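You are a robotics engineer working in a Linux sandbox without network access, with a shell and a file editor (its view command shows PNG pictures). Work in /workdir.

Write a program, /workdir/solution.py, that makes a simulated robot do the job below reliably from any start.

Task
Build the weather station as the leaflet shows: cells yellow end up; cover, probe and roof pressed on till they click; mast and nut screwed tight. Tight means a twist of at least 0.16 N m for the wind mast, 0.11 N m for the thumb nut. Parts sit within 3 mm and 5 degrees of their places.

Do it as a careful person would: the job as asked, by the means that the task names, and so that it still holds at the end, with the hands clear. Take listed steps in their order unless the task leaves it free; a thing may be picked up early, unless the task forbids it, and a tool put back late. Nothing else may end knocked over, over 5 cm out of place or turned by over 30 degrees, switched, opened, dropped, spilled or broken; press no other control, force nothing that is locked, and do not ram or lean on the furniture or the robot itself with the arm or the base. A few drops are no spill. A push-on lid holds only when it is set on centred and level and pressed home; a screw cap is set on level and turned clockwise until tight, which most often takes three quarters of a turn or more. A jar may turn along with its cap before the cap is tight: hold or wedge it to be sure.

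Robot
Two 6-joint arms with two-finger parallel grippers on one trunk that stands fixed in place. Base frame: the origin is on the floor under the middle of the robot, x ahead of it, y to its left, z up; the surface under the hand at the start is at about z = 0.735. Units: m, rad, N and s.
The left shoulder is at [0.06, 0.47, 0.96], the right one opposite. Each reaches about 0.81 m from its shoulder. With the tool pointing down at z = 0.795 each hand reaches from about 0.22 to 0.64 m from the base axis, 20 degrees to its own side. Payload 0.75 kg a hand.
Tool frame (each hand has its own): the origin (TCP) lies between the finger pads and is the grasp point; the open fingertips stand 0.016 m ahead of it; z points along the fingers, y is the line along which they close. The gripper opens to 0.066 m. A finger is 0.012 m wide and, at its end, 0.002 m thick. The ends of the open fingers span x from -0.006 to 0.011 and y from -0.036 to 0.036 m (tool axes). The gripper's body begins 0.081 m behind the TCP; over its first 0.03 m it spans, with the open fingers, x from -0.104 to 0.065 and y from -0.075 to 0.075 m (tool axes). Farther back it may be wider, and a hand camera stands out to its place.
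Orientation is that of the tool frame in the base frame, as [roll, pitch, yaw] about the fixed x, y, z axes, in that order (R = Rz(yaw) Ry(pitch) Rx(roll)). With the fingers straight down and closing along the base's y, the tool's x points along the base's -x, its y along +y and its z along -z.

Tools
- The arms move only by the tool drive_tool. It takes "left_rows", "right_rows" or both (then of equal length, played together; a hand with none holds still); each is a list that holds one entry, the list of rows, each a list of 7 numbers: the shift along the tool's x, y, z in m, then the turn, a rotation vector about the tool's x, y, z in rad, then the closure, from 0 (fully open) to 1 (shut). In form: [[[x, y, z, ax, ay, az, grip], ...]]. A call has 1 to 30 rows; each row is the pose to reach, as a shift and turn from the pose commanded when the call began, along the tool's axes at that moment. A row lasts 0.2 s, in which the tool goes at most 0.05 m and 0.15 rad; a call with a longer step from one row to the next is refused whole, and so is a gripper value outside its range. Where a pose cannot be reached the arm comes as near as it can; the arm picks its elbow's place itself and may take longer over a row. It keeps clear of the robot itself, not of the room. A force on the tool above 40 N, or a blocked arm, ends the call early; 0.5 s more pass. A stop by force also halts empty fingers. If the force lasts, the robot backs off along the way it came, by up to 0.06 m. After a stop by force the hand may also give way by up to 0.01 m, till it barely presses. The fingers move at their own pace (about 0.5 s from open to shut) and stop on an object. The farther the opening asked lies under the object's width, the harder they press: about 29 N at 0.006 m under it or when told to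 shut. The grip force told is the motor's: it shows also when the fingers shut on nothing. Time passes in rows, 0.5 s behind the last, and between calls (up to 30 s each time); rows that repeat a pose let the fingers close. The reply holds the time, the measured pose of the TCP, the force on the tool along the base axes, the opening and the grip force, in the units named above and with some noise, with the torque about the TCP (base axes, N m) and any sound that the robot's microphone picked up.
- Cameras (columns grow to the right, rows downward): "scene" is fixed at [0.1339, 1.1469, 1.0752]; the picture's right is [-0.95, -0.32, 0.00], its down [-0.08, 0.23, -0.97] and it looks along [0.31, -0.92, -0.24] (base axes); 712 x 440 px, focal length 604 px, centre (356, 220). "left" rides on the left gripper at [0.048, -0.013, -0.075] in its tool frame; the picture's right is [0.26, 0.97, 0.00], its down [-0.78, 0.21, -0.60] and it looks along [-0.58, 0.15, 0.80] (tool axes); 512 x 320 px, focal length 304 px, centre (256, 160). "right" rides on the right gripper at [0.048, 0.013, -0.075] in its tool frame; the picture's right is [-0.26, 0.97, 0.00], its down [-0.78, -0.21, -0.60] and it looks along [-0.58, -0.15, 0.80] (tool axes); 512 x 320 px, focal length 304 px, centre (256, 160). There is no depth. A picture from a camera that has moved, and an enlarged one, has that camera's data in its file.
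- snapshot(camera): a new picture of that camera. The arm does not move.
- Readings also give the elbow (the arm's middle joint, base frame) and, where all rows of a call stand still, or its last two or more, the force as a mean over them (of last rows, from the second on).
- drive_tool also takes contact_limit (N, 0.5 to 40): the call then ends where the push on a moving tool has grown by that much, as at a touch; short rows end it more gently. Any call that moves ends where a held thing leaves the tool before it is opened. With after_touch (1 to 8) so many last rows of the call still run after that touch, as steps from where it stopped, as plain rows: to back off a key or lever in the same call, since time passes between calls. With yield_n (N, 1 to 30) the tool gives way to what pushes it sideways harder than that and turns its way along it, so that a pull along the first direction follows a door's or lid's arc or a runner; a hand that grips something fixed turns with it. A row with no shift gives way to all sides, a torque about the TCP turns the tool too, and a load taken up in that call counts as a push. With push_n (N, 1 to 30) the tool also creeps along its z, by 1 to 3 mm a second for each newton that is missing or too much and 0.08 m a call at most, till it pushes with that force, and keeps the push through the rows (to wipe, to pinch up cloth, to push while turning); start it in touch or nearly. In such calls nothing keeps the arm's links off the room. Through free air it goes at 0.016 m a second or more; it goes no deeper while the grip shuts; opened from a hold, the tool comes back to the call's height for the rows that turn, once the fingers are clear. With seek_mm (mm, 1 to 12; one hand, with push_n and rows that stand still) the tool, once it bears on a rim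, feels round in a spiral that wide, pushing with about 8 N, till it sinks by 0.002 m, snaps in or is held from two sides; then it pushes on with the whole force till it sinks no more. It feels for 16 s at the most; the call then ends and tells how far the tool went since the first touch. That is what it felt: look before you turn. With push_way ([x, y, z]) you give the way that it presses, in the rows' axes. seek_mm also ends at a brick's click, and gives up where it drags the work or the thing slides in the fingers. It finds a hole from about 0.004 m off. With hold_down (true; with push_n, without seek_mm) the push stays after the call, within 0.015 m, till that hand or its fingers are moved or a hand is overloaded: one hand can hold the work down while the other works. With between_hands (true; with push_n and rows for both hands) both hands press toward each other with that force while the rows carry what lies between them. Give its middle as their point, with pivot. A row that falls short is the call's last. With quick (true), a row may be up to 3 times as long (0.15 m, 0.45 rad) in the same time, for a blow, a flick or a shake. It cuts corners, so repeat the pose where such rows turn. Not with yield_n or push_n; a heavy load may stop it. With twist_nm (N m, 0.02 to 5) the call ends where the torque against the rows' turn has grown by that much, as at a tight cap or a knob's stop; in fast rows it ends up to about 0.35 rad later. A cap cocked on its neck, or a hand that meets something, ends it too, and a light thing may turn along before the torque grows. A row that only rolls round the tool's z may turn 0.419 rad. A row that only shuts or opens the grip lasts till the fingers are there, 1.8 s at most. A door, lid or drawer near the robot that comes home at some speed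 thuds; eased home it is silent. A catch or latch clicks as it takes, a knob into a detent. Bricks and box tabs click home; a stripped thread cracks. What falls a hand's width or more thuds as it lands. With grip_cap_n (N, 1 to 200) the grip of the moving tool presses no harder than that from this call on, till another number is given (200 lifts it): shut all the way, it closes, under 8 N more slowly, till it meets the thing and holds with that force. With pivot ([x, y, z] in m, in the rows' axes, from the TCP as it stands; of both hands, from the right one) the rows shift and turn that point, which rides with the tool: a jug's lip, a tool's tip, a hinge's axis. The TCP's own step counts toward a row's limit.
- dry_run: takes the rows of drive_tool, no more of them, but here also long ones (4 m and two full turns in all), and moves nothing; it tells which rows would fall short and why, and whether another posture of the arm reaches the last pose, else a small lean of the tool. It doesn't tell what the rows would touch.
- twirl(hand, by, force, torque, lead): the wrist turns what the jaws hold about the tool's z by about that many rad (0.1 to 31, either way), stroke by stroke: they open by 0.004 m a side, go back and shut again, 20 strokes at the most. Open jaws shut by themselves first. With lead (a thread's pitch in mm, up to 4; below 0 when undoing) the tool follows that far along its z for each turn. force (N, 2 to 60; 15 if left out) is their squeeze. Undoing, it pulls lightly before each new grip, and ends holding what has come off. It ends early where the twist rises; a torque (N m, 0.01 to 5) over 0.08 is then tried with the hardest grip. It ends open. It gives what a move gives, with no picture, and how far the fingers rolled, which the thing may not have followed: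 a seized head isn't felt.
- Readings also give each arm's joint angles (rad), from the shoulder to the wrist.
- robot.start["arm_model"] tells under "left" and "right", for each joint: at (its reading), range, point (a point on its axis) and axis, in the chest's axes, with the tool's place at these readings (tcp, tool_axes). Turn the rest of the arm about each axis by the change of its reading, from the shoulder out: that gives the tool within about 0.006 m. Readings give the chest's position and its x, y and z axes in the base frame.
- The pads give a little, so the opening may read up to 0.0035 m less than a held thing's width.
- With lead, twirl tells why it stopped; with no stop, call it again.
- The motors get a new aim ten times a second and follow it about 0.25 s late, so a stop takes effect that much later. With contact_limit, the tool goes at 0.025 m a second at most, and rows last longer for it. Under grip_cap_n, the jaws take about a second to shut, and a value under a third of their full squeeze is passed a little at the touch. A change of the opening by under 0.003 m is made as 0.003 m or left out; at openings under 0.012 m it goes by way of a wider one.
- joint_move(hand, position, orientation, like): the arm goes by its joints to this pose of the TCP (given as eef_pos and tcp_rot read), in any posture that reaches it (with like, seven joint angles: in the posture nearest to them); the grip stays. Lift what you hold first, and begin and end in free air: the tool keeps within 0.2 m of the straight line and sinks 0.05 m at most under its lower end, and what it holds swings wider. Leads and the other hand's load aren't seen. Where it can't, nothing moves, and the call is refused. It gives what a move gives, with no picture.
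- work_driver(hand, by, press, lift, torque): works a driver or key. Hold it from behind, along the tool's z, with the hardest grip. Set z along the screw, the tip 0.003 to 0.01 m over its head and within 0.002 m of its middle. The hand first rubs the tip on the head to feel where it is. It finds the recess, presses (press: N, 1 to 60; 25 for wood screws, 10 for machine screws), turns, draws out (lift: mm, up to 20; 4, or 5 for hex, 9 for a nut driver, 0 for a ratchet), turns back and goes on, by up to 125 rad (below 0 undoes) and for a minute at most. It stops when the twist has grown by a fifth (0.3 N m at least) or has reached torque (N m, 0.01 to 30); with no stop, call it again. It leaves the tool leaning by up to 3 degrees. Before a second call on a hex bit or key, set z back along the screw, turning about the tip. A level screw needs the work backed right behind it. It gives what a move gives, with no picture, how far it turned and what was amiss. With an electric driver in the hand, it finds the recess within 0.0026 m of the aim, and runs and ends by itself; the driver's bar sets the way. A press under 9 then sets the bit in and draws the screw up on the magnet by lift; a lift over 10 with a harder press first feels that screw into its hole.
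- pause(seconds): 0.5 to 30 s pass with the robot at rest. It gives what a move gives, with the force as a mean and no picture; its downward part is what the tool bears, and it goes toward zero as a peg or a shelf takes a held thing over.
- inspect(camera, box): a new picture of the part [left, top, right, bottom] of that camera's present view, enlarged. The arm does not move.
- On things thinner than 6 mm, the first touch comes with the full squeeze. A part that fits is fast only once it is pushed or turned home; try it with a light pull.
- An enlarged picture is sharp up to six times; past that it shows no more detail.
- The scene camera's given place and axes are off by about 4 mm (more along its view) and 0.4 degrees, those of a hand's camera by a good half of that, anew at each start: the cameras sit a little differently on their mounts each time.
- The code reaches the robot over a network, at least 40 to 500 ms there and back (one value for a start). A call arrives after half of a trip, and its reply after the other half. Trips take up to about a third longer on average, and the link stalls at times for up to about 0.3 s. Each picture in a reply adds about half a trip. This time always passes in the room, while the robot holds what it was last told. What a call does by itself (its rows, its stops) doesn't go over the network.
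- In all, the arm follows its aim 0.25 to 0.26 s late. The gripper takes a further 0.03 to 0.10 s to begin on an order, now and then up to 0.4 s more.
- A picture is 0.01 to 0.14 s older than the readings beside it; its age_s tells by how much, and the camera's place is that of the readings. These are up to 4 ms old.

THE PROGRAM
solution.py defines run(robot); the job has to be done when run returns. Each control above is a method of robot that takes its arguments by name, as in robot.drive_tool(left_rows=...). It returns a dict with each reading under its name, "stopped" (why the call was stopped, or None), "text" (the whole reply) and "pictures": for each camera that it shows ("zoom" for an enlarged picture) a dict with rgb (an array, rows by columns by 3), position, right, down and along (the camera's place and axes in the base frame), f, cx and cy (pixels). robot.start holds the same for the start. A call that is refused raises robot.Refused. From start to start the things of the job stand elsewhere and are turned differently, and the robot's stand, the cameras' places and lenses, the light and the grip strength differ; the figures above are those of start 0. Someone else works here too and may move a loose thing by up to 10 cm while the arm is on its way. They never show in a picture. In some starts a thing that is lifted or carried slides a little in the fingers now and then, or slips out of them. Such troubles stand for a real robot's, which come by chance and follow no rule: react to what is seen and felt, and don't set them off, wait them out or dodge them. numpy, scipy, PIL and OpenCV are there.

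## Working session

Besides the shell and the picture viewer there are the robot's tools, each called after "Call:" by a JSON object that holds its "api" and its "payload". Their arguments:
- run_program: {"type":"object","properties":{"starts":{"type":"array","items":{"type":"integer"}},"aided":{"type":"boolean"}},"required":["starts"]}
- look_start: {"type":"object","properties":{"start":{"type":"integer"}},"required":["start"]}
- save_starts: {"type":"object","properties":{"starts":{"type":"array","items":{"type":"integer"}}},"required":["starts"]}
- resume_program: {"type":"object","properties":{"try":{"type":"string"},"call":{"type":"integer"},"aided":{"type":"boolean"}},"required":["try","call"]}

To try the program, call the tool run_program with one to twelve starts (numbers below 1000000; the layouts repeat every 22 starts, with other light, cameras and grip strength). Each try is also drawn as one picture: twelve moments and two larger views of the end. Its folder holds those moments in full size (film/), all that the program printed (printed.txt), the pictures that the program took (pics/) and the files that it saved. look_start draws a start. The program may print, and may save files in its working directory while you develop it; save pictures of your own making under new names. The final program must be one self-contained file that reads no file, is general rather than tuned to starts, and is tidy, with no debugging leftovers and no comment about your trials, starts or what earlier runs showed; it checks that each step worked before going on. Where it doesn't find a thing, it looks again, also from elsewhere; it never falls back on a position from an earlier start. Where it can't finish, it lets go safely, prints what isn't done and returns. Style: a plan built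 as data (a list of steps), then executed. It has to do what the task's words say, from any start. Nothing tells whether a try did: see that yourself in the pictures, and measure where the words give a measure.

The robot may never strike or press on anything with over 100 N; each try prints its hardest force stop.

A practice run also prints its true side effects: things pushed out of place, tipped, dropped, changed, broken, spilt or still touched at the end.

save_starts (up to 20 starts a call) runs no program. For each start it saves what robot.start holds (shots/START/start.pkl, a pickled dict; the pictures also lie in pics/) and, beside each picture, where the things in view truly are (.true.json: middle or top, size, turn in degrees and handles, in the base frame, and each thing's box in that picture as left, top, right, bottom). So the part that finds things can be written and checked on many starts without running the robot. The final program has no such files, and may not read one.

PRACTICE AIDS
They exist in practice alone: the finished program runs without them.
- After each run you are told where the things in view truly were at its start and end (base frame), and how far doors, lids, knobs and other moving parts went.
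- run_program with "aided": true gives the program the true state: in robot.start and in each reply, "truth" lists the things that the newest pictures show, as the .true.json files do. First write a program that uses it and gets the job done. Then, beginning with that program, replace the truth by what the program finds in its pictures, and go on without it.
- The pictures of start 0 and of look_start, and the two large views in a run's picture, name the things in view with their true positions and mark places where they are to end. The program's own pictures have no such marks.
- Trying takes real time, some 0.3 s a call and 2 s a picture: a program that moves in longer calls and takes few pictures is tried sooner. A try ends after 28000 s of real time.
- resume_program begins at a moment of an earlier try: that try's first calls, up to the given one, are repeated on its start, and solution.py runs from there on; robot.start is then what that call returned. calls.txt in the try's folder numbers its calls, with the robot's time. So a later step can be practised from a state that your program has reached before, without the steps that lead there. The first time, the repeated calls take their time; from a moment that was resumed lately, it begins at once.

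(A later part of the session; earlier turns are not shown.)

```bash
cd /workdir && cat src/d_calib.py src/e_search.py
```

```text
# --------------------------------------------------------------- calibration

def find_tracks(views):
    """Features that several views share, as lists of (view index, ray)."""
    sift, found = cv2.SIFT_create(nfeatures=700, contrastThreshold=0.025), []
    for view in views:
        grey = cv2.cvtColor(view.rgb, cv2.COLOR_RGB2GRAY)
        grey = cv2.resize(grey, None, fx=2, fy=2, interpolation=cv2.INTER_CUBIC)
        free = cv2.resize(view.free.astype(np.uint8), grey.shape[::-1])
        keys, traits = sift.detectAndCompute(grey, cv2.erode(free, np.ones((13, 13))))
        pixels = (np.array([k.pt for k in keys]).reshape(-1, 2) + 0.25) / 2
        found.append(((pixels - view.centre) / view.f, traits))
    parent, matcher = {}, cv2.BFMatcher()

    def root(node):
        while parent.setdefault(node, node) != node:
            parent[node] = node = parent[parent[node]]
        return node

    for i, j in itertools.combinations(range(len(views)), 2):
        (rays_i, traits_i), (rays_j, traits_j) = found[i], found[j]
        if min(len(rays_i), len(rays_j)) < 15 or views[i].T[:3, 2] @ views[j].T[:3, 2] < 0.7:
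            continue
        pairs = np.array([(a.queryIdx, a.trainIdx) for a, b in matcher.knnMatch(traits_i, traits_j, k=2)
                          if a.distance < 0.65 * b.distance])
        if len(pairs) < 12:
            continue
        _, good = cv2.findEssentialMat(rays_i[pairs[:, 0]], rays_j[pairs[:, 1]], np.eye(3),
                                       cv2.RANSAC, 0.995, 0.7 / views[i].f)
        if good is not None and good.sum() >= 10:
            for a, b in pairs[good.ravel() > 0]:
                parent[root((i, a))] = root((j, b))
    groups = {}
    for node in list(parent):
        groups.setdefault(root(node), []).append(node)
    return [[(i, found[i][0][k]) for i, k in group] for group in groups.values()
            if 3 <= len(group) == len({i for i, _ in group})]


def triangulate(rays):
    """The point nearest to (origin, direction) rays."""
    A, b = np.eye(3) * 1e-9, np.zeros(3)
    for origin, direction in rays:
        M = np.eye(3) - np.outer(unit(direction), unit(direction))
        A, b = A + M, b + M @ origin
    return np.linalg.solve(A, b)


def seat_camera(arm, views):
    """Finds where the camera sits on its hand from the fingertips that all views show."""
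    mean = View(np.mean([v.rgb for v in views], 0, np.float32), views[0].f, views[0].centre, arm.mount)
    ends = [p.points[p.points[:, 2] > 0] for p in fingers("shade", arm.width / MM, FINGER_TIP)]
    mean.free = mean.cover(ends, grow=60)
    tips = Thing("fingers", np.eye(4), Shape(*fingers("shade", arm.width / MM, FINGER_TIP)))
    support, _ = fit({tips: belief(tips, 4 * MM, 0.003)}, [mean], (), (7, 5, 3, 2, 1, 0.6), 1e-6)[tips]
    if support < 0.6:
        raise Trouble(f"the {arm.name} camera does not show its fingertips")
    arm.mount = inv(tips.T) @ arm.mount


def calibrate(arms, views, tracks, levelling=None):
    """Bundle adjustment: finds each arm's errors, and moves the views to their true places.

    `levelling` is a motion of the whole scene after which the features' heights are right.
    """
    points = np.array([triangulate([(views[i].T[:3, 3], views[i].T[:3, :3] @ np.r_[ray, 1]) for i, ray in t])
                       for t in tracks]).reshape(-1, 3)
    keep = (points[:, 2] > 0.6) & (points[:, 2] < 1.1) & (np.abs(points[:, :2]).max(1) < 1.2)
    tracks, points = [t for t, k in zip(tracks, keep) if k], points[keep]
    if len(tracks) < 100:
        raise Trouble("the survey pictures share too few features to calibrate the arms")
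    of_view = np.array([i for t in tracks for i, _ in t])
    of_point = np.array([j for j, t in enumerate(tracks) for _ in t])
    seen = np.array([ray for t in tracks for _, ray in t])
    n, m, f = len(views), len(tracks), views[0].f
    cameras = np.array([view.T for view in views])
    heights = None if levelling is None else apply(levelling, points)[:, 2]
    spread = np.r_[0.02, 0.02, 0.02, 0.06, 0.06, 0.1, [0.3 * MM] * 3, [0.005] * 3, [1.5 * MM] * 3, 0.012, 0.012]
    errors = np.array([arm.errors for arm in arms])
    stiffness = np.r_[[0.3 * MM] * 3, [0.05 * DEG] * 3] ** -2.0
    size = 6 * n + errors.size

    for turn in range(0 if heights is None else 14, 24):
        R, offset = cameras[of_view, :3, :3], points[of_point] - cameras[of_view, :3, 3]
        local = np.einsum("nji,nj->ni", R, offset)
        miss = (local[:, :2] / local[:, 2:] - seen) * f
        weight = 1 / (1 + (miss ** 2).sum(1) / max(0.4, 12 * 0.78 ** turn) ** 2) / 0.5 ** 2
        lens = np.zeros((len(seen), 2, 3))
        lens[:, 0, 0] = lens[:, 1, 1] = f / local[:, 2]
        lens[:, :, 2] = -f * local[:, :2] / local[:, 2:] ** 2
        by_point = lens @ R.transpose(0, 2, 1)
        by_camera = np.concatenate([-by_point, by_point @ skew(offset)], 2)
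        wp = by_point.transpose(0, 2, 1) * weight[:, None, None]
        wc = by_camera.transpose(0, 2, 1) * weight[:, None, None]
        Hp, gp, mixed = np.tile(100 * np.eye(3), (m, 1, 1)), np.zeros((m, 3)), np.zeros((n, m, 6, 3))
        np.add.at(Hp, of_point, wp @ by_point)
        np.add.at(gp, of_point, (wp @ miss[..., None])[..., 0])
        if heights is not None:
            firmness = 1 / ((2 * MM) ** 2 + (points[:, 2] - heights) ** 2)
            Hp[:, 2, 2] += firmness
            gp[:, 2] += firmness * (points[:, 2] - heights)
        mixed[of_view, of_point] = wc @ by_point
        Hp = np.linalg.inv(Hp)
        reduced = (mixed @ Hp).transpose(0, 2, 1, 3).reshape(6 * n, -1)
        mixed = mixed.transpose(0, 2, 1, 3).reshape(6 * n, -1)
        H, g = np.zeros((size, size)), np.zeros(size)
        H[:6 * n, :6 * n], g[:6 * n] = -reduced @ mixed.T, -reduced @ gp.ravel()
        H[6 * n:, 6 * n:] = np.diag(np.tile(spread ** -2.0, len(arms)))
        g[6 * n:] = (errors / spread ** 2).ravel()
        for i, view in enumerate(views):
            own, mine, a = np.arange(6 * i, 6 * i + 6), of_view == i, arms.index(view.arm)
            H[np.ix_(own, own)] += (wc[mine] @ by_camera[mine]).sum(0)
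            g[own] += (wc[mine] @ miss[mine][..., None]).sum(0).ravel()
            model = view.arm.camera_at(view.q, errors[a])
            slopes = [difference(model, view.arm.camera_at(view.q, errors[a] + d)) / 1e-4
                      for d in 1e-4 * np.eye(len(spread))]
            J = np.c_[np.eye(6), -np.array(slopes).T]
            both = np.r_[own, 6 * n + a * len(spread) + np.arange(len(spread))]
            H[np.ix_(both, both)] += J.T * stiffness @ J
            g[both] += J.T * stiffness @ difference(model, cameras[i])
        step = -np.linalg.solve(H, g)
        points -= (Hp @ (gp + (mixed.T @ step[:6 * n]).reshape(m, 3))[..., None])[..., 0]
        errors += step[6 * n:].reshape(errors.shape)
        for T, d in zip(cameras, step[:6 * n].reshape(n, 6)):
            T[:] = pose(T[:3, 3] + d[:3], rot(d[3:]) @ T[:3, :3])
    if np.median(np.linalg.norm(miss, axis=1)) > 0.8:
        raise Trouble("the arms' calibration did not settle")
    for arm, error in zip(arms, errors):
        arm.adopt(error)
    for view, T in zip(views, cameras):
        view.T = T


# ------------------------------------------------------------ finding things

VOXEL = 3 * MM
TABLE_HEIGHT, TABLE_AREA = 0.735, np.array([[0.20, -0.57], [0.80, 0.72]])
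# The ways a part may rest: (tip about x, tip about y, yaw steps, degrees that they span).
UPRIGHT, UPSIDE_DOWN = (0, 0, 1, 360), (180, 0, 1, 360)
RESTS = {
    "cell": [UPRIGHT, (0, 90, 16, 360), UPSIDE_DOWN],
    "cover": [(90, 0, 12, 180), (0, 90, 12, 180), (0, 0, 12, 180)],
    "probe": [UPRIGHT, (0, 90, 16, 180)],
    "louvre": [UPRIGHT, UPSIDE_DOWN],
    "roof": [UPRIGHT, (160, 0, 6, 360)],
    "tube": [UPRIGHT, (0, 90, 12, 180)],
    "funnel": [UPRIGHT, (0, 59, 12, 360), UPSIDE_DOWN],
    "mast": [UPRIGHT, (0, 94, 48, 360)],
    "rotor": [(0, 0, 12, 120), (180, 0, 12, 120)],
    "ring": [UPRIGHT, (0, 40, 6, 360), (0, 90, 4, 180)],
    "vane": [(0, 0, 48, 360), (80, 0, 48, 360), (-80, 0, 48, 360)],
    "nut": [UPRIGHT, (0, 90, 8, 360), UPSIDE_DOWN],
}


def resting(kind, rotation, place):
    """The pose in which a part, turned so, has its middle over `place` and its lowest point at its height."""
    shape = SHAPES[kind]
    middle = rotation @ shape.middle
    return pose(np.asarray(place) - [middle[0], middle[1], (shape.points @ rotation[2]).min()], rotation)


def gather_votes(views, colours, area, heights):
    """For each colour, how much of it the views show at each voxel: arrays by z, y and x."""
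    size = tuple(int(n) for n in (area[1] - area[0]) / VOXEL)
    total = np.zeros((len(heights), size[1], size[0], len(colours) + 1), np.float32)
    for view in views:
        rgb = cv2.GaussianBlur(view.rgb, (0, 0), 0.7) * view.gain
        layers = np.dstack([likeness(rgb, c) * view.free for c in colours] + [view.free]).astype(np.float32)
        lens = np.array([[view.f, 0, view.centre[0] - 0.5], [0, view.f, view.centre[1] - 0.5], [0, 0, 1]])
        for k, z in enumerate(heights):
            M = lens @ inv(view.T)[:3] @ [[VOXEL, 0, area[0, 0]], [0, VOXEL, area[0, 1]], [0, 0, z], [0, 0, 1]]
            depth = (M[2, 0] * np.arange(size[0]) + M[2, 1] * np.arange(size[1])[:, None] + M[2, 2])[..., None]
            weight = np.where(depth > 0.05, 0.09 / (0.03 + depth ** 2), 0).astype(np.float32)
            total[k] += weight * cv2.warpPerspective(layers, M, size, flags=cv2.INTER_LINEAR | cv2.WARP_INVERSE_MAP)
    return {c: total[..., k] / (total[..., -1] + 0.2) for k, c in enumerate(colours)}


@functools.cache
def stencils(kind):
    """For each way of resting: its rotation, and weighted voxels in and around the part."""
    shape, found, chance = SHAPES[kind], [], np.random.default_rng(0)
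    low, high = shape.points.min(0) - 9 * MM, shape.points.max(0) + 9 * MM
    cloud = chance.uniform(low, high, (30000, 3))
    gap, groups = shape.distance(cloud), []
    colours = sorted({p.colour for p in shape.solids} - {"steel"})
    for colour in colours:
        own = np.min([p.distance(cloud) for p in shape.solids if p.colour == colour], 0)
        groups += [(colour, cloud[own < 0.2 * MM][:120 // len(colours)], 1 / len(colours)),
                   (colour, cloud[(gap > 4 * MM) & (own < 9 * MM)][:200 // len(colours)], -1 / len(colours))]
    for about_x, about_y, steps, span in RESTS[kind]:
        for yaw in np.arange(steps) * span / steps:
            R = rot_z(yaw * DEG) @ rot_y(about_y * DEG) @ rot_x(about_x * DEG)
            entries = []
            for colour, points, weight in groups:
                cells = np.round(apply(resting(kind, R, (0, 0, -VOXEL / 2)), points) / VOXEL).astype(int)
                cells = cells[(cells[:, 2] >= 0) & (cells[:, 2] < 25)]
                entries += [(colour, cell, weight / len(cells)) for cell in cells]
            found.append((R, entries))
    return found


def likely_poses(kind, votes, area, mat, count):
    """The poses on the mat or the table at which the votes look most like this part."""
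    pad, found = 36, []
    colours = {p.colour for p in SHAPES[kind].solids} - {"steel"}
    padded = {c: np.pad(votes[c], ((0, 0), (pad, pad), (pad, pad))) for c in colours}
    rows, columns = next(iter(votes.values())).shape[1:]
    places = np.dstack(np.meshgrid(np.arange(columns), np.arange(rows))) * VOXEL + area[0]
    off_mat = mat.shape.distance(apply(inv(mat.T), np.dstack([places, np.full((rows, columns), mat.middle[2])])))
    for lift, allowed in ((0, off_mat > -4 * MM), (3, off_mat < 15 * MM)):
        seeds = np.any([votes[c][lift:lift + 16].max(0) > 0.4 for c in colours], 0)
        v, u = np.nonzero(allowed & ndimage.maximum_filter(seeds, 1 + 2 * int(SHAPES[kind].radius / 3 / VOXEL)))
        index = np.ravel_multi_index((lift, v + pad, u + pad), next(iter(padded.values())).shape)
        for R, entries in stencils(kind) if len(index) else ():
            score = np.zeros(len(index), np.float32)
            for colour, (x, y, z), weight in entries:
                score += weight * padded[colour].ravel()[index + (z * (rows + 2 * pad) + y) * (columns + 2 * pad) + x]
            for _ in range(count):
                best = np.argmax(score)
                ground = mat.T[2, 3] - MAT_THICKNESS + lift * VOXEL
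                found.append((float(score[best]), resting(kind, R, np.r_[places[v[best], u[best]], ground])))
                score[np.hypot(v - v[best], u - u[best]) < 7] = -1
    spots = []
    for score, T in sorted(found, key=lambda item: -item[0]):
        thing = Thing(kind, T)
        spot = next((s for s in spots if norm((s[0].middle - thing.middle)[:2]) < 22 * MM), None)
        if score > 0.12 and spot is None and len(spots) < count:
            spots.append([thing])
        elif score > 0.12 and spot and len(spot) < 4 and all(norm(t.T[2] - T[2]) > 0.002 or
                                                             t.T[:3, 0] @ T[:3, 0] + t.T[:3, 2] @ T[:3, 2] < 0.3 for t in spot):
            spot.append(thing)
    guesses = [thing for spot in spots for thing in spot]
    if kind in ("probe", "mast"):
        guesses.append(Thing(kind, mat.T @ pose(np.array(HOMES[kind][1]) * MM)))
    return guesses


def heights_over_ground(points, mat):
    local = apply(inv(mat.T), points)
    on_mat = (np.abs(local[..., :2]) < mat.shape.points[:, :2].max(0)).all(-1)
    return local[..., 2] + np.where(on_mat, 0, MAT_THICKNESS)


def at_home(thing, mat):
    """Whether a part stands in its holder."""
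    return thing.kind in HOMES and lean(thing.T) < 15 * DEG \
        and norm(apply(inv(mat.T), thing.T[:3, 3]) - np.array(HOMES[thing.kind][1]) * MM) < 8 * MM


def on_edge(thing, mat):
    """Whether a part lies across the mat's edge."""
    return np.ptp(heights_over_ground(apply(thing.T, thing.shape.points) * [1, 1, 0], mat)) > 0.8 * MAT_THICKNESS


def resting_belief(thing, mat, shift):
    """A prior for a part that rests where it was last thought to be, give or take `shift`."""
    tip = 0.2 if on_edge(thing, mat) or 0.15 < abs(thing.T[2, 2]) < 0.99 or thing.kind == "vane" else 0.03
    return belief(thing, (shift, shift, 3 * MM), (tip, tip, 0.2))


def grounded_belief(thing, mat):
    """A prior for a part that has been fitted roughly; one that seems to rest squarely is first set so."""
    up = thing.T[2, :3]
    square = np.eye(3)[np.argmax(np.abs(up))] * np.sign(up[np.argmax(np.abs(up))])
    if thing.kind != "cover" and abs(square[2]) < 0.5:
        square = unit(up * [1, 1, 0])
    if on_edge(thing, mat) or thing.kind == "vane" or at_home(thing, mat) or square @ up < math.cos(13 * DEG):
        return resting_belief(thing, mat, 2 * MM)
    thing.T = turned(thing.T, swing(thing.T[:3, :3] @ square, UP), thing.middle)
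    thing.T[2, 3] -= heights_over_ground(apply(thing.T, thing.shape.points), mat).min()
    return belief(thing, (2 * MM, 2 * MM, 0.8 * MM), (0.003, 0.003, 0.1))


def best_views(thing, views, count):
    """The views that show most of a thing."""
    points = apply(thing.T, thing.shape.skin[::max(1, len(thing.shape.skin) // 60)])
    worth = [view.shows(view.project(points)).mean() ** 2 * view.f / view.depth(thing.middle)
             if view.depth(thing.middle) > 0.05 else 0 for view in views]
    return [views[i] for i in np.argsort(worth)[::-1][:count] if worth[i] > 0.15 * max(worth)]


def colouring(thing, views, scene, unseen=0.0):
    """How well the pixels that a thing would cover have its colours, from 0 to 1."""
    shares = {}
    for view in views:
        eye, around = view.eye, in_line(view.eye, thing, scene)
        corners = view.project(apply(thing.T, thing.shape.points))
        pixels = np.dstack(np.meshgrid(*np.linspace(corners.min(0), corners.max(0), 22).T)).reshape(-1, 2)
        pixels = pixels[view.shows(pixels)]
        if len(pixels) == 0:
            continue
        pieces, rays = [(p, thing.T) for p in thing.shape.solids] + around, view.rays(pixels)
        entries = np.array([p.entry((eye - T[:3, 3]) @ T[:3, :3], rays @ T[:3, :3]) for p, T in pieces])
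        front, rgb = np.where(np.isfinite(entries.min(0)), entries.argmin(0), -1), view.colours(pixels[None])[0]
        for k, piece in enumerate(thing.shape.solids):
            if piece.colour != "steel":
                shares.setdefault(piece.colour, []).extend(likeness(rgb[front == k], piece.colour))
    means = [np.mean(share) for share in shares.values() if len(share) > 8]
    return float(np.prod(means)) ** (1 / len(means)) if means else unseen


def openness(cover, views):
    """Above zero if the cover's foot looks open or its head looks shut; None if neither end shows."""
    grid = np.array(list(itertools.product(np.linspace(-17, 17, 9), np.linspace(-8, 8, 5)))) * MM
    signs = []
    for view, (sign, z) in itertools.product(views, ((1, 0.0), (-1, cover.shape.height))):
        points = apply(cover.T, np.c_[grid, np.full(len(grid), z)])
        facing, pixels = -sign * unit(view.T[:3, 3] - points.mean(0)) @ cover.T[:3, 2], view.project(points)
        if facing > 0.25 and view.shows(pixels).all():
            rgb = view.colours(pixels[None])[0]
            if np.median(rgb[:, 2] - rgb[:, 0]) > 5:
                signs.append(sign * math.log(78 / np.percentile(rgb[:, 2], 30)))
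    return float(np.mean(signs)) if signs else None


def turn_over(thing):
    """Swaps a part's two ends."""
    thing.T = turned(thing.T, math.pi * thing.T[:3, 1], thing.middle)


def overlap(a, b):
    """How deep two things reach into each other."""
    if norm(a.middle - b.middle) > a.shape.radius + b.shape.radius:
        return 0.0
    return max(-x.shape.distance(apply(inv(x.T) @ y.T, np.vstack([y.shape.skin, y.shape.middle]))).min()
               for x, y in ((a, b), (b, a)))


def clear_votes(votes, corner, thing):
    """Takes away the votes on, over and under a known thing."""
    taken = np.zeros(next(iter(votes.values())).shape[1:], np.uint8)
    for piece in thing.shape.solids:
        cells = np.round((apply(thing.T, piece.points)[:, :2] - corner) / VOXEL).astype(np.int32)
        cv2.fillConvexPoly(taken, cv2.convexHull(cells), 1)
    for volume in votes.values():
        volume[:, ndimage.maximum_filter(taken, 11 if thing.kind == "leaflet" else 3) > 0] = 0


def rate(thing, views, mat, scene):
    """Fits a guess at a resting part to the views; returns how believable it is, from 0 to 1."""
    views = best_views(thing, views, 7)
    if len(views) < 2 or colouring(thing, views, scene) < 0.2:
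        return 0.0
    reaches = (12, 10, 8)[:3 if thing.kind in ("cover", "funnel") else 0] + (6, 4, 2.5, 1.5, 1)
    support, _ = fit({thing: resting_belief(thing, mat, 8 * MM)}, views, scene, reaches)[thing]
    gap = 0 if at_home(thing, mat) else heights_over_ground(apply(thing.T, thing.shape.skin), mat).min()
    usual = 0.8 if thing.T[2, 2] < -0.5 else 1.0
    return usual * support * colouring(thing, views, scene) / (1 + (gap / (7 * MM)) ** 2)


def search(wanted, views, mat, scene, area=TABLE_AREA):
    """Looks for loose parts, given as {kind: number}, that are not among the things of the scene."""
    colours = sorted({p.colour for kind in wanted for p in SHAPES[kind].solids} - {"steel"})
    heights = mat.T[2, 3] - MAT_THICKNESS + VOXEL * (0.5 + np.arange(28))
    votes = gather_votes(views, colours, area, heights)
    found = []
    for least in (0.55, 0.38, 0.18):
        known = scene + found
        solid = [thing for thing in known if thing.kind not in HOLDERS]
        for thing in solid:
            clear_votes(votes, area[0], thing)
        missing = {kind: number - sum(t.kind == kind for t in found) for kind, number in wanted.items()}
        guesses = [thing for kind, number in missing.items() if number
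                   for thing in likely_poses(kind, votes, area, mat, number + 2)]
        for rating, _, thing in sorted(((rate(t, views, mat, known), k, t) for k, t in enumerate(guesses)), reverse=True):
            if rating > least and missing[thing.kind] and all(overlap(thing, other) < 4 * MM for other in solid):
                missing[thing.kind] -= 1
                thing.rating = rating
                found.append(thing)
                solid.append(thing)
    return found


def balance(views):
    """The gains that give the mat, which fills most of the work area, its usual colour."""
    area = np.array(list(itertools.product(np.linspace(0.44, 0.68, 25), np.linspace(-0.35, 0.45, 80), [TABLE_HEIGHT])))
    pixels = [view.project(area)[view.shows(view.project(area))] for view in views]
    rgb = np.vstack([view.colours(p[None])[0] / view.gain for view, p in zip(views, pixels) if len(p)])
    usual = np.median(rgb, 0)
    for _ in range(4):
        usual = np.median(rgb[np.linalg.norm(rgb - usual, axis=1) < 0.25 * norm(usual)], 0)
    return (np.array([134, 95, 62]) / usual).astype(np.float32)


def find_mat(views):
    votes = gather_votes(views, ["mat"], TABLE_AREA, [TABLE_HEIGHT + MAT_THICKNESS])["mat"][0]
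    labels, count = ndimage.label(ndimage.binary_opening(votes > 0.5, iterations=3))
    if count == 0:
        raise Trouble("the mat is nowhere to be seen")
    cells = np.argwhere(labels == 1 + np.argmax(np.bincount(labels.ravel())[1:]))[:, ::-1]
    corners = cv2.boxPoints(cv2.minAreaRect(cells.astype(np.float32))) * VOXEL + TABLE_AREA[0]
    along = max(corners[1] - corners[0], corners[2] - corners[1], key=norm)
    middle = np.r_[corners.mean(0), TABLE_HEIGHT + MAT_THICKNESS]
    mat = Thing("mat", pose(middle, rot_z(heading(along * -np.sign(along[1])))))
    fit({mat: belief(mat, 10 * MM, 0.02)}, views, (), (14, 9, 5, 3, 2))
    return mat


def find_base(views, mat, built):
    """Finds the station's base by the grey rim of its top; the parts `built` on it are given in its frame."""
    size, found = SHAPES["base"].solids[0].points.max(0), []
    votes = gather_votes(views, ["grey"], TABLE_AREA, [mat.T[2, 3] + size[2]])["grey"][0]
    grid = np.dstack(np.mgrid[-58:59, -58:59][::-1]) * VOXEL
    for yaw in np.arange(0, 180, 3) * DEG:
        outside = (np.abs(grid @ rot_z(yaw)[:2, :2]) - size[:2]).max(-1)
        stencil = np.where(np.abs(outside) < 12 * MM, -np.sign(outside), 0).astype(np.float32)
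        _, score, _, place = cv2.minMaxLoc(cv2.filter2D(votes, -1, stencil, borderType=cv2.BORDER_CONSTANT))
        found.append((score, yaw, place))
    _, yaw, place = max(found)
    rated = []
    for turn in (yaw, yaw + math.pi):
        base = Thing("base", pose(np.r_[np.array(place) * VOXEL + TABLE_AREA[0], mat.T[2, 3]], rot_z(turn)))
        prior = belief(base, (10 * MM, 10 * MM, MM), (FIXED, FIXED, 0.05))
        riders = [thing.at(base.T @ thing.T) for thing in built]
        support = fit({base: prior}, best_views(base, views, 16), riders, (8, 5, 3, 2, 1), riders=riders)
        rated.append((support[base][0], turn, base))
    note("base", [round(r[0], 2) for r in rated])
    support, _, base = max(rated)
    if support < 0.45:
        raise Trouble("the station's base is nowhere to be seen")
    return base
```

```bash
cd /workdir && cat src/f_arm.py src/g_room.py
```

```text
# ---------------------------------------------------------------------- arms

ROW_SHIFT, ROW_TURN, MOST_ROWS = 0.045, 0.14, 30
MOST_DRIFT = 25                                     # calls, after which the commanded pose is no longer known well
STIFFNESS = np.array([45, 240, 200, 22, 37, 15])    # of the joints, in N m per rad
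SPRING, STRIDE_PUSH = 400, 1.5                      # a hand's upward give in N per m, and the push of a blocked step
CLICKS = ("snap", "click")
SWOOP, LEAST_TURN = 12 * MM, np.array([0.005, 0.012, 0.010, 0.008, 0.008, 0.008])


def limb(start, end):
    return Thing("limb", pose(start, rot(swing(UP, unit(end - start)))), LIMB)


class Arm:
    """One arm with its hand, its camera and the part that it holds."""

    def __init__(self, robot, name):
        start = robot.start
        self.robot, self.name, self.side = robot, name, 1 if name == "left" else -1
        self.shoulder = np.add(start["arm_model"][name]["point"][1], start["chest position"])
        self.adopt(np.zeros(17))
        self.closure, self.clicked, self.other = 0.0, False, None
        self.load = self.grip = self.engaged = None     # the held part, its pose in the hand, and the Hold in use
        self.take(start)
        self.aim, self.bias, self.drift = self.read, np.zeros(6), math.inf
        picture = start["pictures"][name]
        self.mount = self.given_mount = inv(self.read) @ camera_pose(picture)
        self.lens, self.frame = picture["f"], np.array(np.shape(picture["rgb"])[1::-1])
        self.gain = np.ones(3, np.float32)

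    def adopt(self, errors):
        """Takes on a calibration: joint offsets, the camera's shift and turn, and the stand's shift and tilt."""
        self.errors, self.stand = errors, self.stand_at(errors)

    def stand_at(self, errors):
        return shifted(turned(np.eye(4), np.r_[errors[15:], 0], self.shoulder - PEDESTAL * UP), errors[12:15])

    def take(self, reply):
        rotation = Rotation.from_euler("xyz", reply[f"{self.name}_tcp_rot"]).as_matrix()
        self.read, self.width = pose(reply[f"{self.name}_eef_pos"], rotation), reply[f"{self.name}_width"]
        self.force, self.torque = np.array(reply[f"{self.name}_ft_force"]), np.array(reply[f"{self.name}_torque"])
        self.clicked |= any(word in line for line in reply["text"].splitlines() if "heard" in line for word in CLICKS)
        if self.load:
            self.load.T = self.hand @ self.grip

    @property
    def q(self):
        return self.motors(self.read) + self.errors[:6]

    @property
    def hand(self):
        return self.hand_at(self.q)

    def hand_at(self, q):
        return self.stand @ forward(self.shoulder, q)

    def joints(self, T):
        """The true joint angles for one true pose of the hand, or an array of them."""
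        return inverse(self.shoulder, inv(self.stand) @ T)

    def motors(self, T):
        """The joint angles that go with a pose as the robot reads it or is told it."""
        return inverse(self.shoulder, T)

    def hold(self, thing):
        """Notes that the hand holds this thing where it now is, or nothing."""
        self.load, self.grip = thing, thing and inv(self.hand) @ thing.T

    def body(self):
        elbow, wrist, _ = arm_points(self.shoulder, self.q)
        return [Thing("hand", self.hand, hand_shape(round(self.width / MM))), limb(elbow, wrist), limb(self.shoulder, elbow)]

    def in_range(self, q):
        return np.minimum(joint_margin(q), joint_margin(q - self.errors[:6]) + 0.05) > 0

    # Moving

    def play(self, aims):
        """Sends commanded poses as rows; returns the last reply."""
        for first in range(0, len(aims), MOST_ROWS):
            batch = aims[first:first + MOST_ROWS]
            steps = np.round([difference(np.eye(4), inv(self.aim) @ T) for T in batch], 4)
            rows = [step + [self.closure] for step in steps.tolist()]
            reply = self.robot.drive_tool(**{f"{self.name}_rows": [rows]})
            self.take(reply)
            self.other.take(reply)
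            self.aim = self.aim @ pose(steps[-1, :3], rot(steps[-1, 3:]))
            self.drift += math.inf if "out of reach" in reply["text"] else 1
            if reply["stopped"]:
                self.aim, self.drift = self.read, math.inf
                break
        return reply

    def slack(self, q):
        """Each joint's usual sag, and half of its backlash."""
        reach = norm((forward(self.shoulder, q)[:3, 3] - self.shoulder)[:2])
        return np.array([0, 0.01 - 0.052 * reach, -0.010, 0, 0, 0]), np.array([0.003, 0.026 * reach, 0.005, 0, 0, 0])

    def rows_for(self, path, pace):
        """Commanded poses that lead through joint waypoints, and the way that each joint last turns."""
        here, commands = self.q, [self.motors(self.aim)]
        lead = commands[0] - here
        for a, b in zip([here] + path, path):
            way = np.sign(b - a) * (np.abs(b - a) > 0.001)
            for q in (a, b):
                sag, backlash = self.slack(q)
                lead = np.where(way, sag + way * backlash + self.bias - self.errors[:6], lead)
                if q is b or np.abs(q + lead - commands[-1]).max() > 0.006:
                    commands.append(q + lead)
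        aims = []
        for a, b in zip(commands, commands[1:]):
            for count in itertools.count(1):
                poses = [forward(self.shoulder, q) for q in np.linspace(a, b, count + 1)]
                steps = np.array([difference(A, B) for A, B in zip(poses, poses[1:])]).reshape(-1, 2, 3)
                if (np.linalg.norm(steps, axis=2) < pace * np.array([ROW_SHIFT, ROW_TURN])).all():
                    break
            aims += poses[1:]
        return aims, way

    def follow(self, path, pace=1.0, free=True):
        """Moves through joint waypoints.  In free air, what is missed teaches the arm its slack."""
        aims, way = self.rows_for(path, pace)
        stopped = self.play(aims + aims[-1:])["stopped"]
        if stopped:
            raise Trouble(f"the {self.name} arm was stopped: {stopped}")
        if free:
            miss = np.clip(path[-1] - self.q, -0.02, 0.02) * np.abs(way)
            self.bias = np.clip(self.bias + miss * [0.6, 0.6, 0.5, 0.4, 0.4, 0.4], -0.035, 0.035)

    def line(self, T, start=None):
        """Joint waypoints that take the hand straight to a pose."""
        start = self.hand if start is None else start
        step = difference(start, T)
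        count = math.ceil(max(norm(step[:3]) / 0.012, norm(step[3:]) / 0.06, 1e-3))
        return list(self.joints(np.array([between(start, T, (k + 1) / count) for k in range(count)])))

    def slide(self, T, free=True):
        self.follow(self.line(T), 0.3, free)

    def rebase(self):
        """Commands an absolute pose, so that the rows that follow start from a known aim."""
        aim = forward(self.shoulder, self.motors(self.read) + self.slack(self.q)[0])
        mirror = np.where([1, 0, 0, 1, 0, 1], -self.side, 1)
        self.take(self.robot.joint_move(
            hand=self.name, position=aim[:3, 3].tolist(), like=np.insert(self.q * mirror, 2, 0).tolist(),
            orientation=Rotation.from_matrix(aim[:3, :3]).as_euler("xyz").tolist()))
        self.aim, self.bias, self.drift = aim, np.zeros(6), 0

    def swoop(self, T, point):
        """Comes down on a pose with each joint turning one way; returns how far a point of the hand is off."""
        end, above = (self.joints(shifted(T, up * UP)) for up in (0, SWOOP))
        way = np.where(end - above > [0, -0.004, 0, 0, 0, 0], 1, -1)      # a shoulder that hardly turns comes from above
        start = end - way * np.maximum(np.abs(above - end), LEAST_TURN)
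        self.follow(self.line(shifted(T, SWOOP * UP))[:-1] + [start, end], 0.15)
        note("    swoop", mm(apply(self.hand, point) - apply(T, point)), mm(self.bias))
        return apply(self.hand, point) - apply(T, point)

    def orbit(self, T, centre, angle, free=False):
        """Takes the hand round a vertical axis, to the pose T turned by this angle."""
        now = rotvec(self.hand[:3, :3] @ T[:3, :3].T)[2]
        angles = np.linspace(now, angle, 1 + math.ceil(abs(angle - now) / (0.85 * ROW_TURN)))[1:]
        self.follow([self.joints(turned(T, a * UP, centre)) for a in angles], free=free)

    def settle(self, T, point, tolerance, tries=7):
        """Comes down on a pose until a point of the hand is within a tolerance (x, y, z); tells whether it got there."""
        self.swoop(shifted(T, 6 * MM * UP), point)
        for leniency in np.linspace(1, 2, tries):
            miss = self.swoop(T, point)
            if miss[2] > 5 * MM:
                break
            if norm(miss / tolerance) < leniency:
                return True
        return False

    def pressing(self, q, point):
        """The lead of each joint's aim that makes a point of the hand press down with one newton."""
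        heights = [apply(forward(self.shoulder, q + d), point)[2] for d in np.vstack([1e-4 * np.eye(6), np.zeros(6)])]
        return (heights[6] - np.array(heights[:6])) / 1e-4 / STIFFNESS

    def descent(self, point, floor):
        """Goes on straight down step by step, the shorter the nearer a point of the hand is to the floor's height.

        What resists is met with a growing push on that point.  Yields each step's reply and the push that was in vain.
        """
        height = lambda: apply(self.hand, point)[2]
        top, lead = self.hand, self.motors(self.aim) - self.q
        start, force = height(), 0.0
        while True:
            before = height()
            stride = np.clip(min(start - before - 3 * MM, before - floor - 3 * MM), 2 * MM, 2 * MM if force else 7 * MM)
            q = self.joints(shifted(top, (before - stride - start) * UP))
            aim = forward(self.shoulder, q + lead + force * self.pressing(q, point))
            reply = self.play([between(self.aim, aim, 0.5), aim, aim, aim])
            headway = before - height()
            note("    low", mm(apply(self.hand, point) - apply(top, point))[:2], mm(height() - floor), "f", force, "F", self.force @ rot_z(q[0]))
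            stuck = headway < 0.5 * MM
            yield reply, (force + STRIDE_PUSH) * stuck
            force = min(1.25 * force + 1.2, force + 3) if stuck else max(force - SPRING * (headway - stride), 0.0) * (force > 0)

    def ease(self):
        """Takes all push out of the arm."""
        aim = forward(self.shoulder, self.q + self.slack(self.q)[0] + self.bias - self.errors[:6])
        self.play([between(self.aim, aim, share) for share in (0.3, 0.6, 1, 1)])

    def open_to(self, width):
        self.closure = float(np.clip(1 - width / FULL_OPENING, 0, 1))
        self.play([self.aim] * 2)

    @property
    def grips(self):
        """Whether the fingers stand as wide as the part that they are meant to hold."""
        return -5 < self.width / MM - self.engaged.style.span < 3

    def let_go(self):
        """Opens the fingers, and draws the hand clear."""
        hold, self.engaged = self.engaged, None
        self.hold(None)
        self.open_to(hold.style.opening)
        self.slide(self.hand @ pose(hold.away))

    # Looking

    def camera_at(self, q, errors):
        hand = self.stand_at(errors) @ forward(self.shoulder, q + errors[:6])
        return hand @ pose(errors[6:9], rot(errors[9:12])) @ self.mount

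    @property
    def true_mount(self):
        return pose(self.errors[6:9], rot(self.errors[9:12])) @ self.mount

    def look(self, middle=None, radius=None):
        """A new picture; if a ball is given, enlarged to show that ball."""
        if middle is None:
            reply = self.robot.snapshot(camera=self.name)
        else:
            x, y, z = apply(inv(self.hand @ self.true_mount), middle)
            half = np.clip(radius / max(z, 0.02) * self.lens / self.frame[1], 1 / 12, 1 / 2) * self.frame
            centre = np.clip(np.array([x, y]) / max(z, 0.02) * self.lens + self.frame / 2, half, self.frame - half)
            box = [int(round(edge)) for edge in np.r_[centre - half, centre + half]]
            reply = self.robot.inspect(camera=self.name, box=box)
        picture = reply["pictures"][self.name if middle is None else "zoom"]
        q = self.motors(camera_pose(picture) @ inv(self.given_mount))
        view = View(picture["rgb"], picture["f"], (picture["cx"], picture["cy"]), np.eye(4), self, q)
        self.finish(view)
        return view

    def finish(self, view):
        """Gives a view its calibrated pose and colours, and masks the hand's own fingers."""
        view.T = self.true_mount
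        own = [piece.points for piece in hand_shape(round(self.width / MM)).solids[:4]]
        view.free = ~view.cover(own, 3 * view.f / self.lens)
        view.T, view.gain = self.camera_at(view.q, self.errors), self.gain


# ------------------------------------------------------------- keeping clear

# How far the fingertips, finger roots and parts of the gripper's body keep off things.
HAND_MARGINS = np.array([1.2, 1.2, 4, 4, 7, 9, 7, 4]) * MM
TRAVEL_MARGIN, ARM_MARGIN, CUBE = 16 * MM, 22 * MM, 30 * MM
TRUNK = Shape(block("black", (0, 220), (-700, 700), (735, 850)),
              *[lathe("black", (140, 850), (140, 930), at=(60, y, 0), sides=12) for y in (470, -470)])


class Room:
    """What one arm has to keep clear of: points on things, and the ground under them."""

    def __init__(self, arm, mat, things, other=None):
        self.arm, self.mat = arm, mat
        x, y = mat.shape.points[:, :2].max(0)
        corners = np.array([(x, y, 0), (-x, y, 0), (-x, -y, 0), (x, -y, 0), (x, y, 0)])
        rim = np.vstack([np.linspace(a, b, 200) for a, b in zip(corners, corners[1:])])
        clouds = [(apply(mat.T, rim), 0), (TRUNK.skin, 0)] + [(apply(t.T, t.shape.skin), 0) for t in things]
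        clouds += [(apply(t.T, t.shape.skin[::4]), ARM_MARGIN) for t in (other.body() if other else ())]
        self.points = np.vstack([points for points, _ in clouds])
        self.padding = np.concatenate([np.full(len(points), padding) for points, padding in clouds])
        cubes = np.floor(self.points / CUBE).astype(int)
        _, first, number = np.unique(cubes @ [1, 1000, 1000000], return_index=True, return_inverse=True)
        self.centres = (cubes[first] + 0.5) * CUBE
        self.members = np.split(np.argsort(number), np.cumsum(np.bincount(number))[:-1])
        self.reaches = np.array([0.87 * CUBE + self.padding[m].max() for m in self.members])

    def gap(self, piece, T, horizon, ground=True):
        """How far a solid is from everything, up to the horizon."""
        normals = T[:3, :3] @ piece.planes[:, :3].T
        offsets = piece.planes[:, 3] - T[:3, 3] @ normals
        gap = min(horizon, heights_over_ground(apply(T, piece.points), self.mat).min()) if ground else horizon
        near = np.flatnonzero(np.linalg.norm(self.centres - apply(T, piece.middle), axis=1)
                              < piece.radius + self.reaches + gap)
        near = near[(self.centres[near] @ normals + offsets).max(1) < self.reaches[near] + gap]
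        if len(near):
            index = np.concatenate([self.members[k] for k in near])
            gap = min(gap, ((self.points[index] @ normals + offsets).max(1) - self.padding[index]).min())
        return gap

    def spare(self, q, width, enough, load=None, grip=None, low=False):
        """The room that hand, forearm and load have beyond their margins, up to `enough`.

        With `low`, the fingertips may come down to the ground.
        """
        T, (elbow, wrist, _) = self.arm.hand_at(q), arm_points(self.arm.shoulder, q)
        solids = [(piece, T, margin) for piece, margin in zip(hand_shape(round(width / MM)).solids, HAND_MARGINS)]
        solids.append((LIMB.solids[0], limb(elbow, wrist).T, 10 * MM))
        solids += [(piece, T @ grip, 0.0) for piece in (load.shape.solids if load else ())]
        for k, (piece, place, margin) in enumerate(solids):
            enough = min(enough, self.gap(piece, place, enough + margin + 1e-9, k > 1 or not low) - margin)
            if enough < 0:
                break
        return enough

    def route(self, goal, chance):
        """Joint waypoints from where the arm is to the goal, or None."""
        arm, start = self.arm, self.arm.q
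        spare = lambda q: self.spare(q, arm.width, TRAVEL_MARGIN, arm.load, arm.grip)
        ends = [(arm.hand_at(q)[:3, 3], min(spare(q), TRAVEL_MARGIN) - 3 * MM) for q in (start, goal)]

        def clear(q):
            need = min(room + 0.12 * norm(arm.hand_at(q)[:3, 3] - end) for end, room in ends)
            return spare(q) >= min(need, TRAVEL_MARGIN - 1e-6)

        def joined(a, b):
            count = 2 + int(np.abs(b - a) @ [0.7, 0.7, 0.5, 0.15, 0.2, 0.1] / 0.02)
            shares = np.linspace(0, 1, count + 1)[1:-1]
            return all(clear(a + share * (b - a)) for share in sorted(shares, key=lambda s: (s * 4.1) % 1))

        def raised(q):
            T = arm.hand_at(q)
            lifts = [UP * up - T[:3, 2] * back for up, back in ((0.04, 0), (0.03, 0.04), (0.09, 0.03), (0.15, 0.06))]
            return [arm.joints(shifted(T, lift)) for lift in lifts]

        def random_vias():
            for _ in range(60):
                q = start + chance.uniform(0, 1) * (goal - start) + chance.normal(0, 0.25, 6)
                T = arm.hand_at(q)
                T[2, 3] = chance.uniform(0.92, 1.15)
                yield arm.joints(T)

        if joined(start, goal):
            return [goal]
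        trees = [[start]], [[goal]]
        for via in itertools.chain(raised(start), raised(goal), random_vias()):
            if not (arm.in_range(via) and clear(via)):
                continue
            links = [next((path + [via] for path in tree[:12] if joined(path[-1], via)), None) for tree in trees]
            if all(links):
                return links[0][1:] + links[1][-2::-1]
            for tree, link in zip(trees, links):
                tree += [link] if link else []
        return None
```

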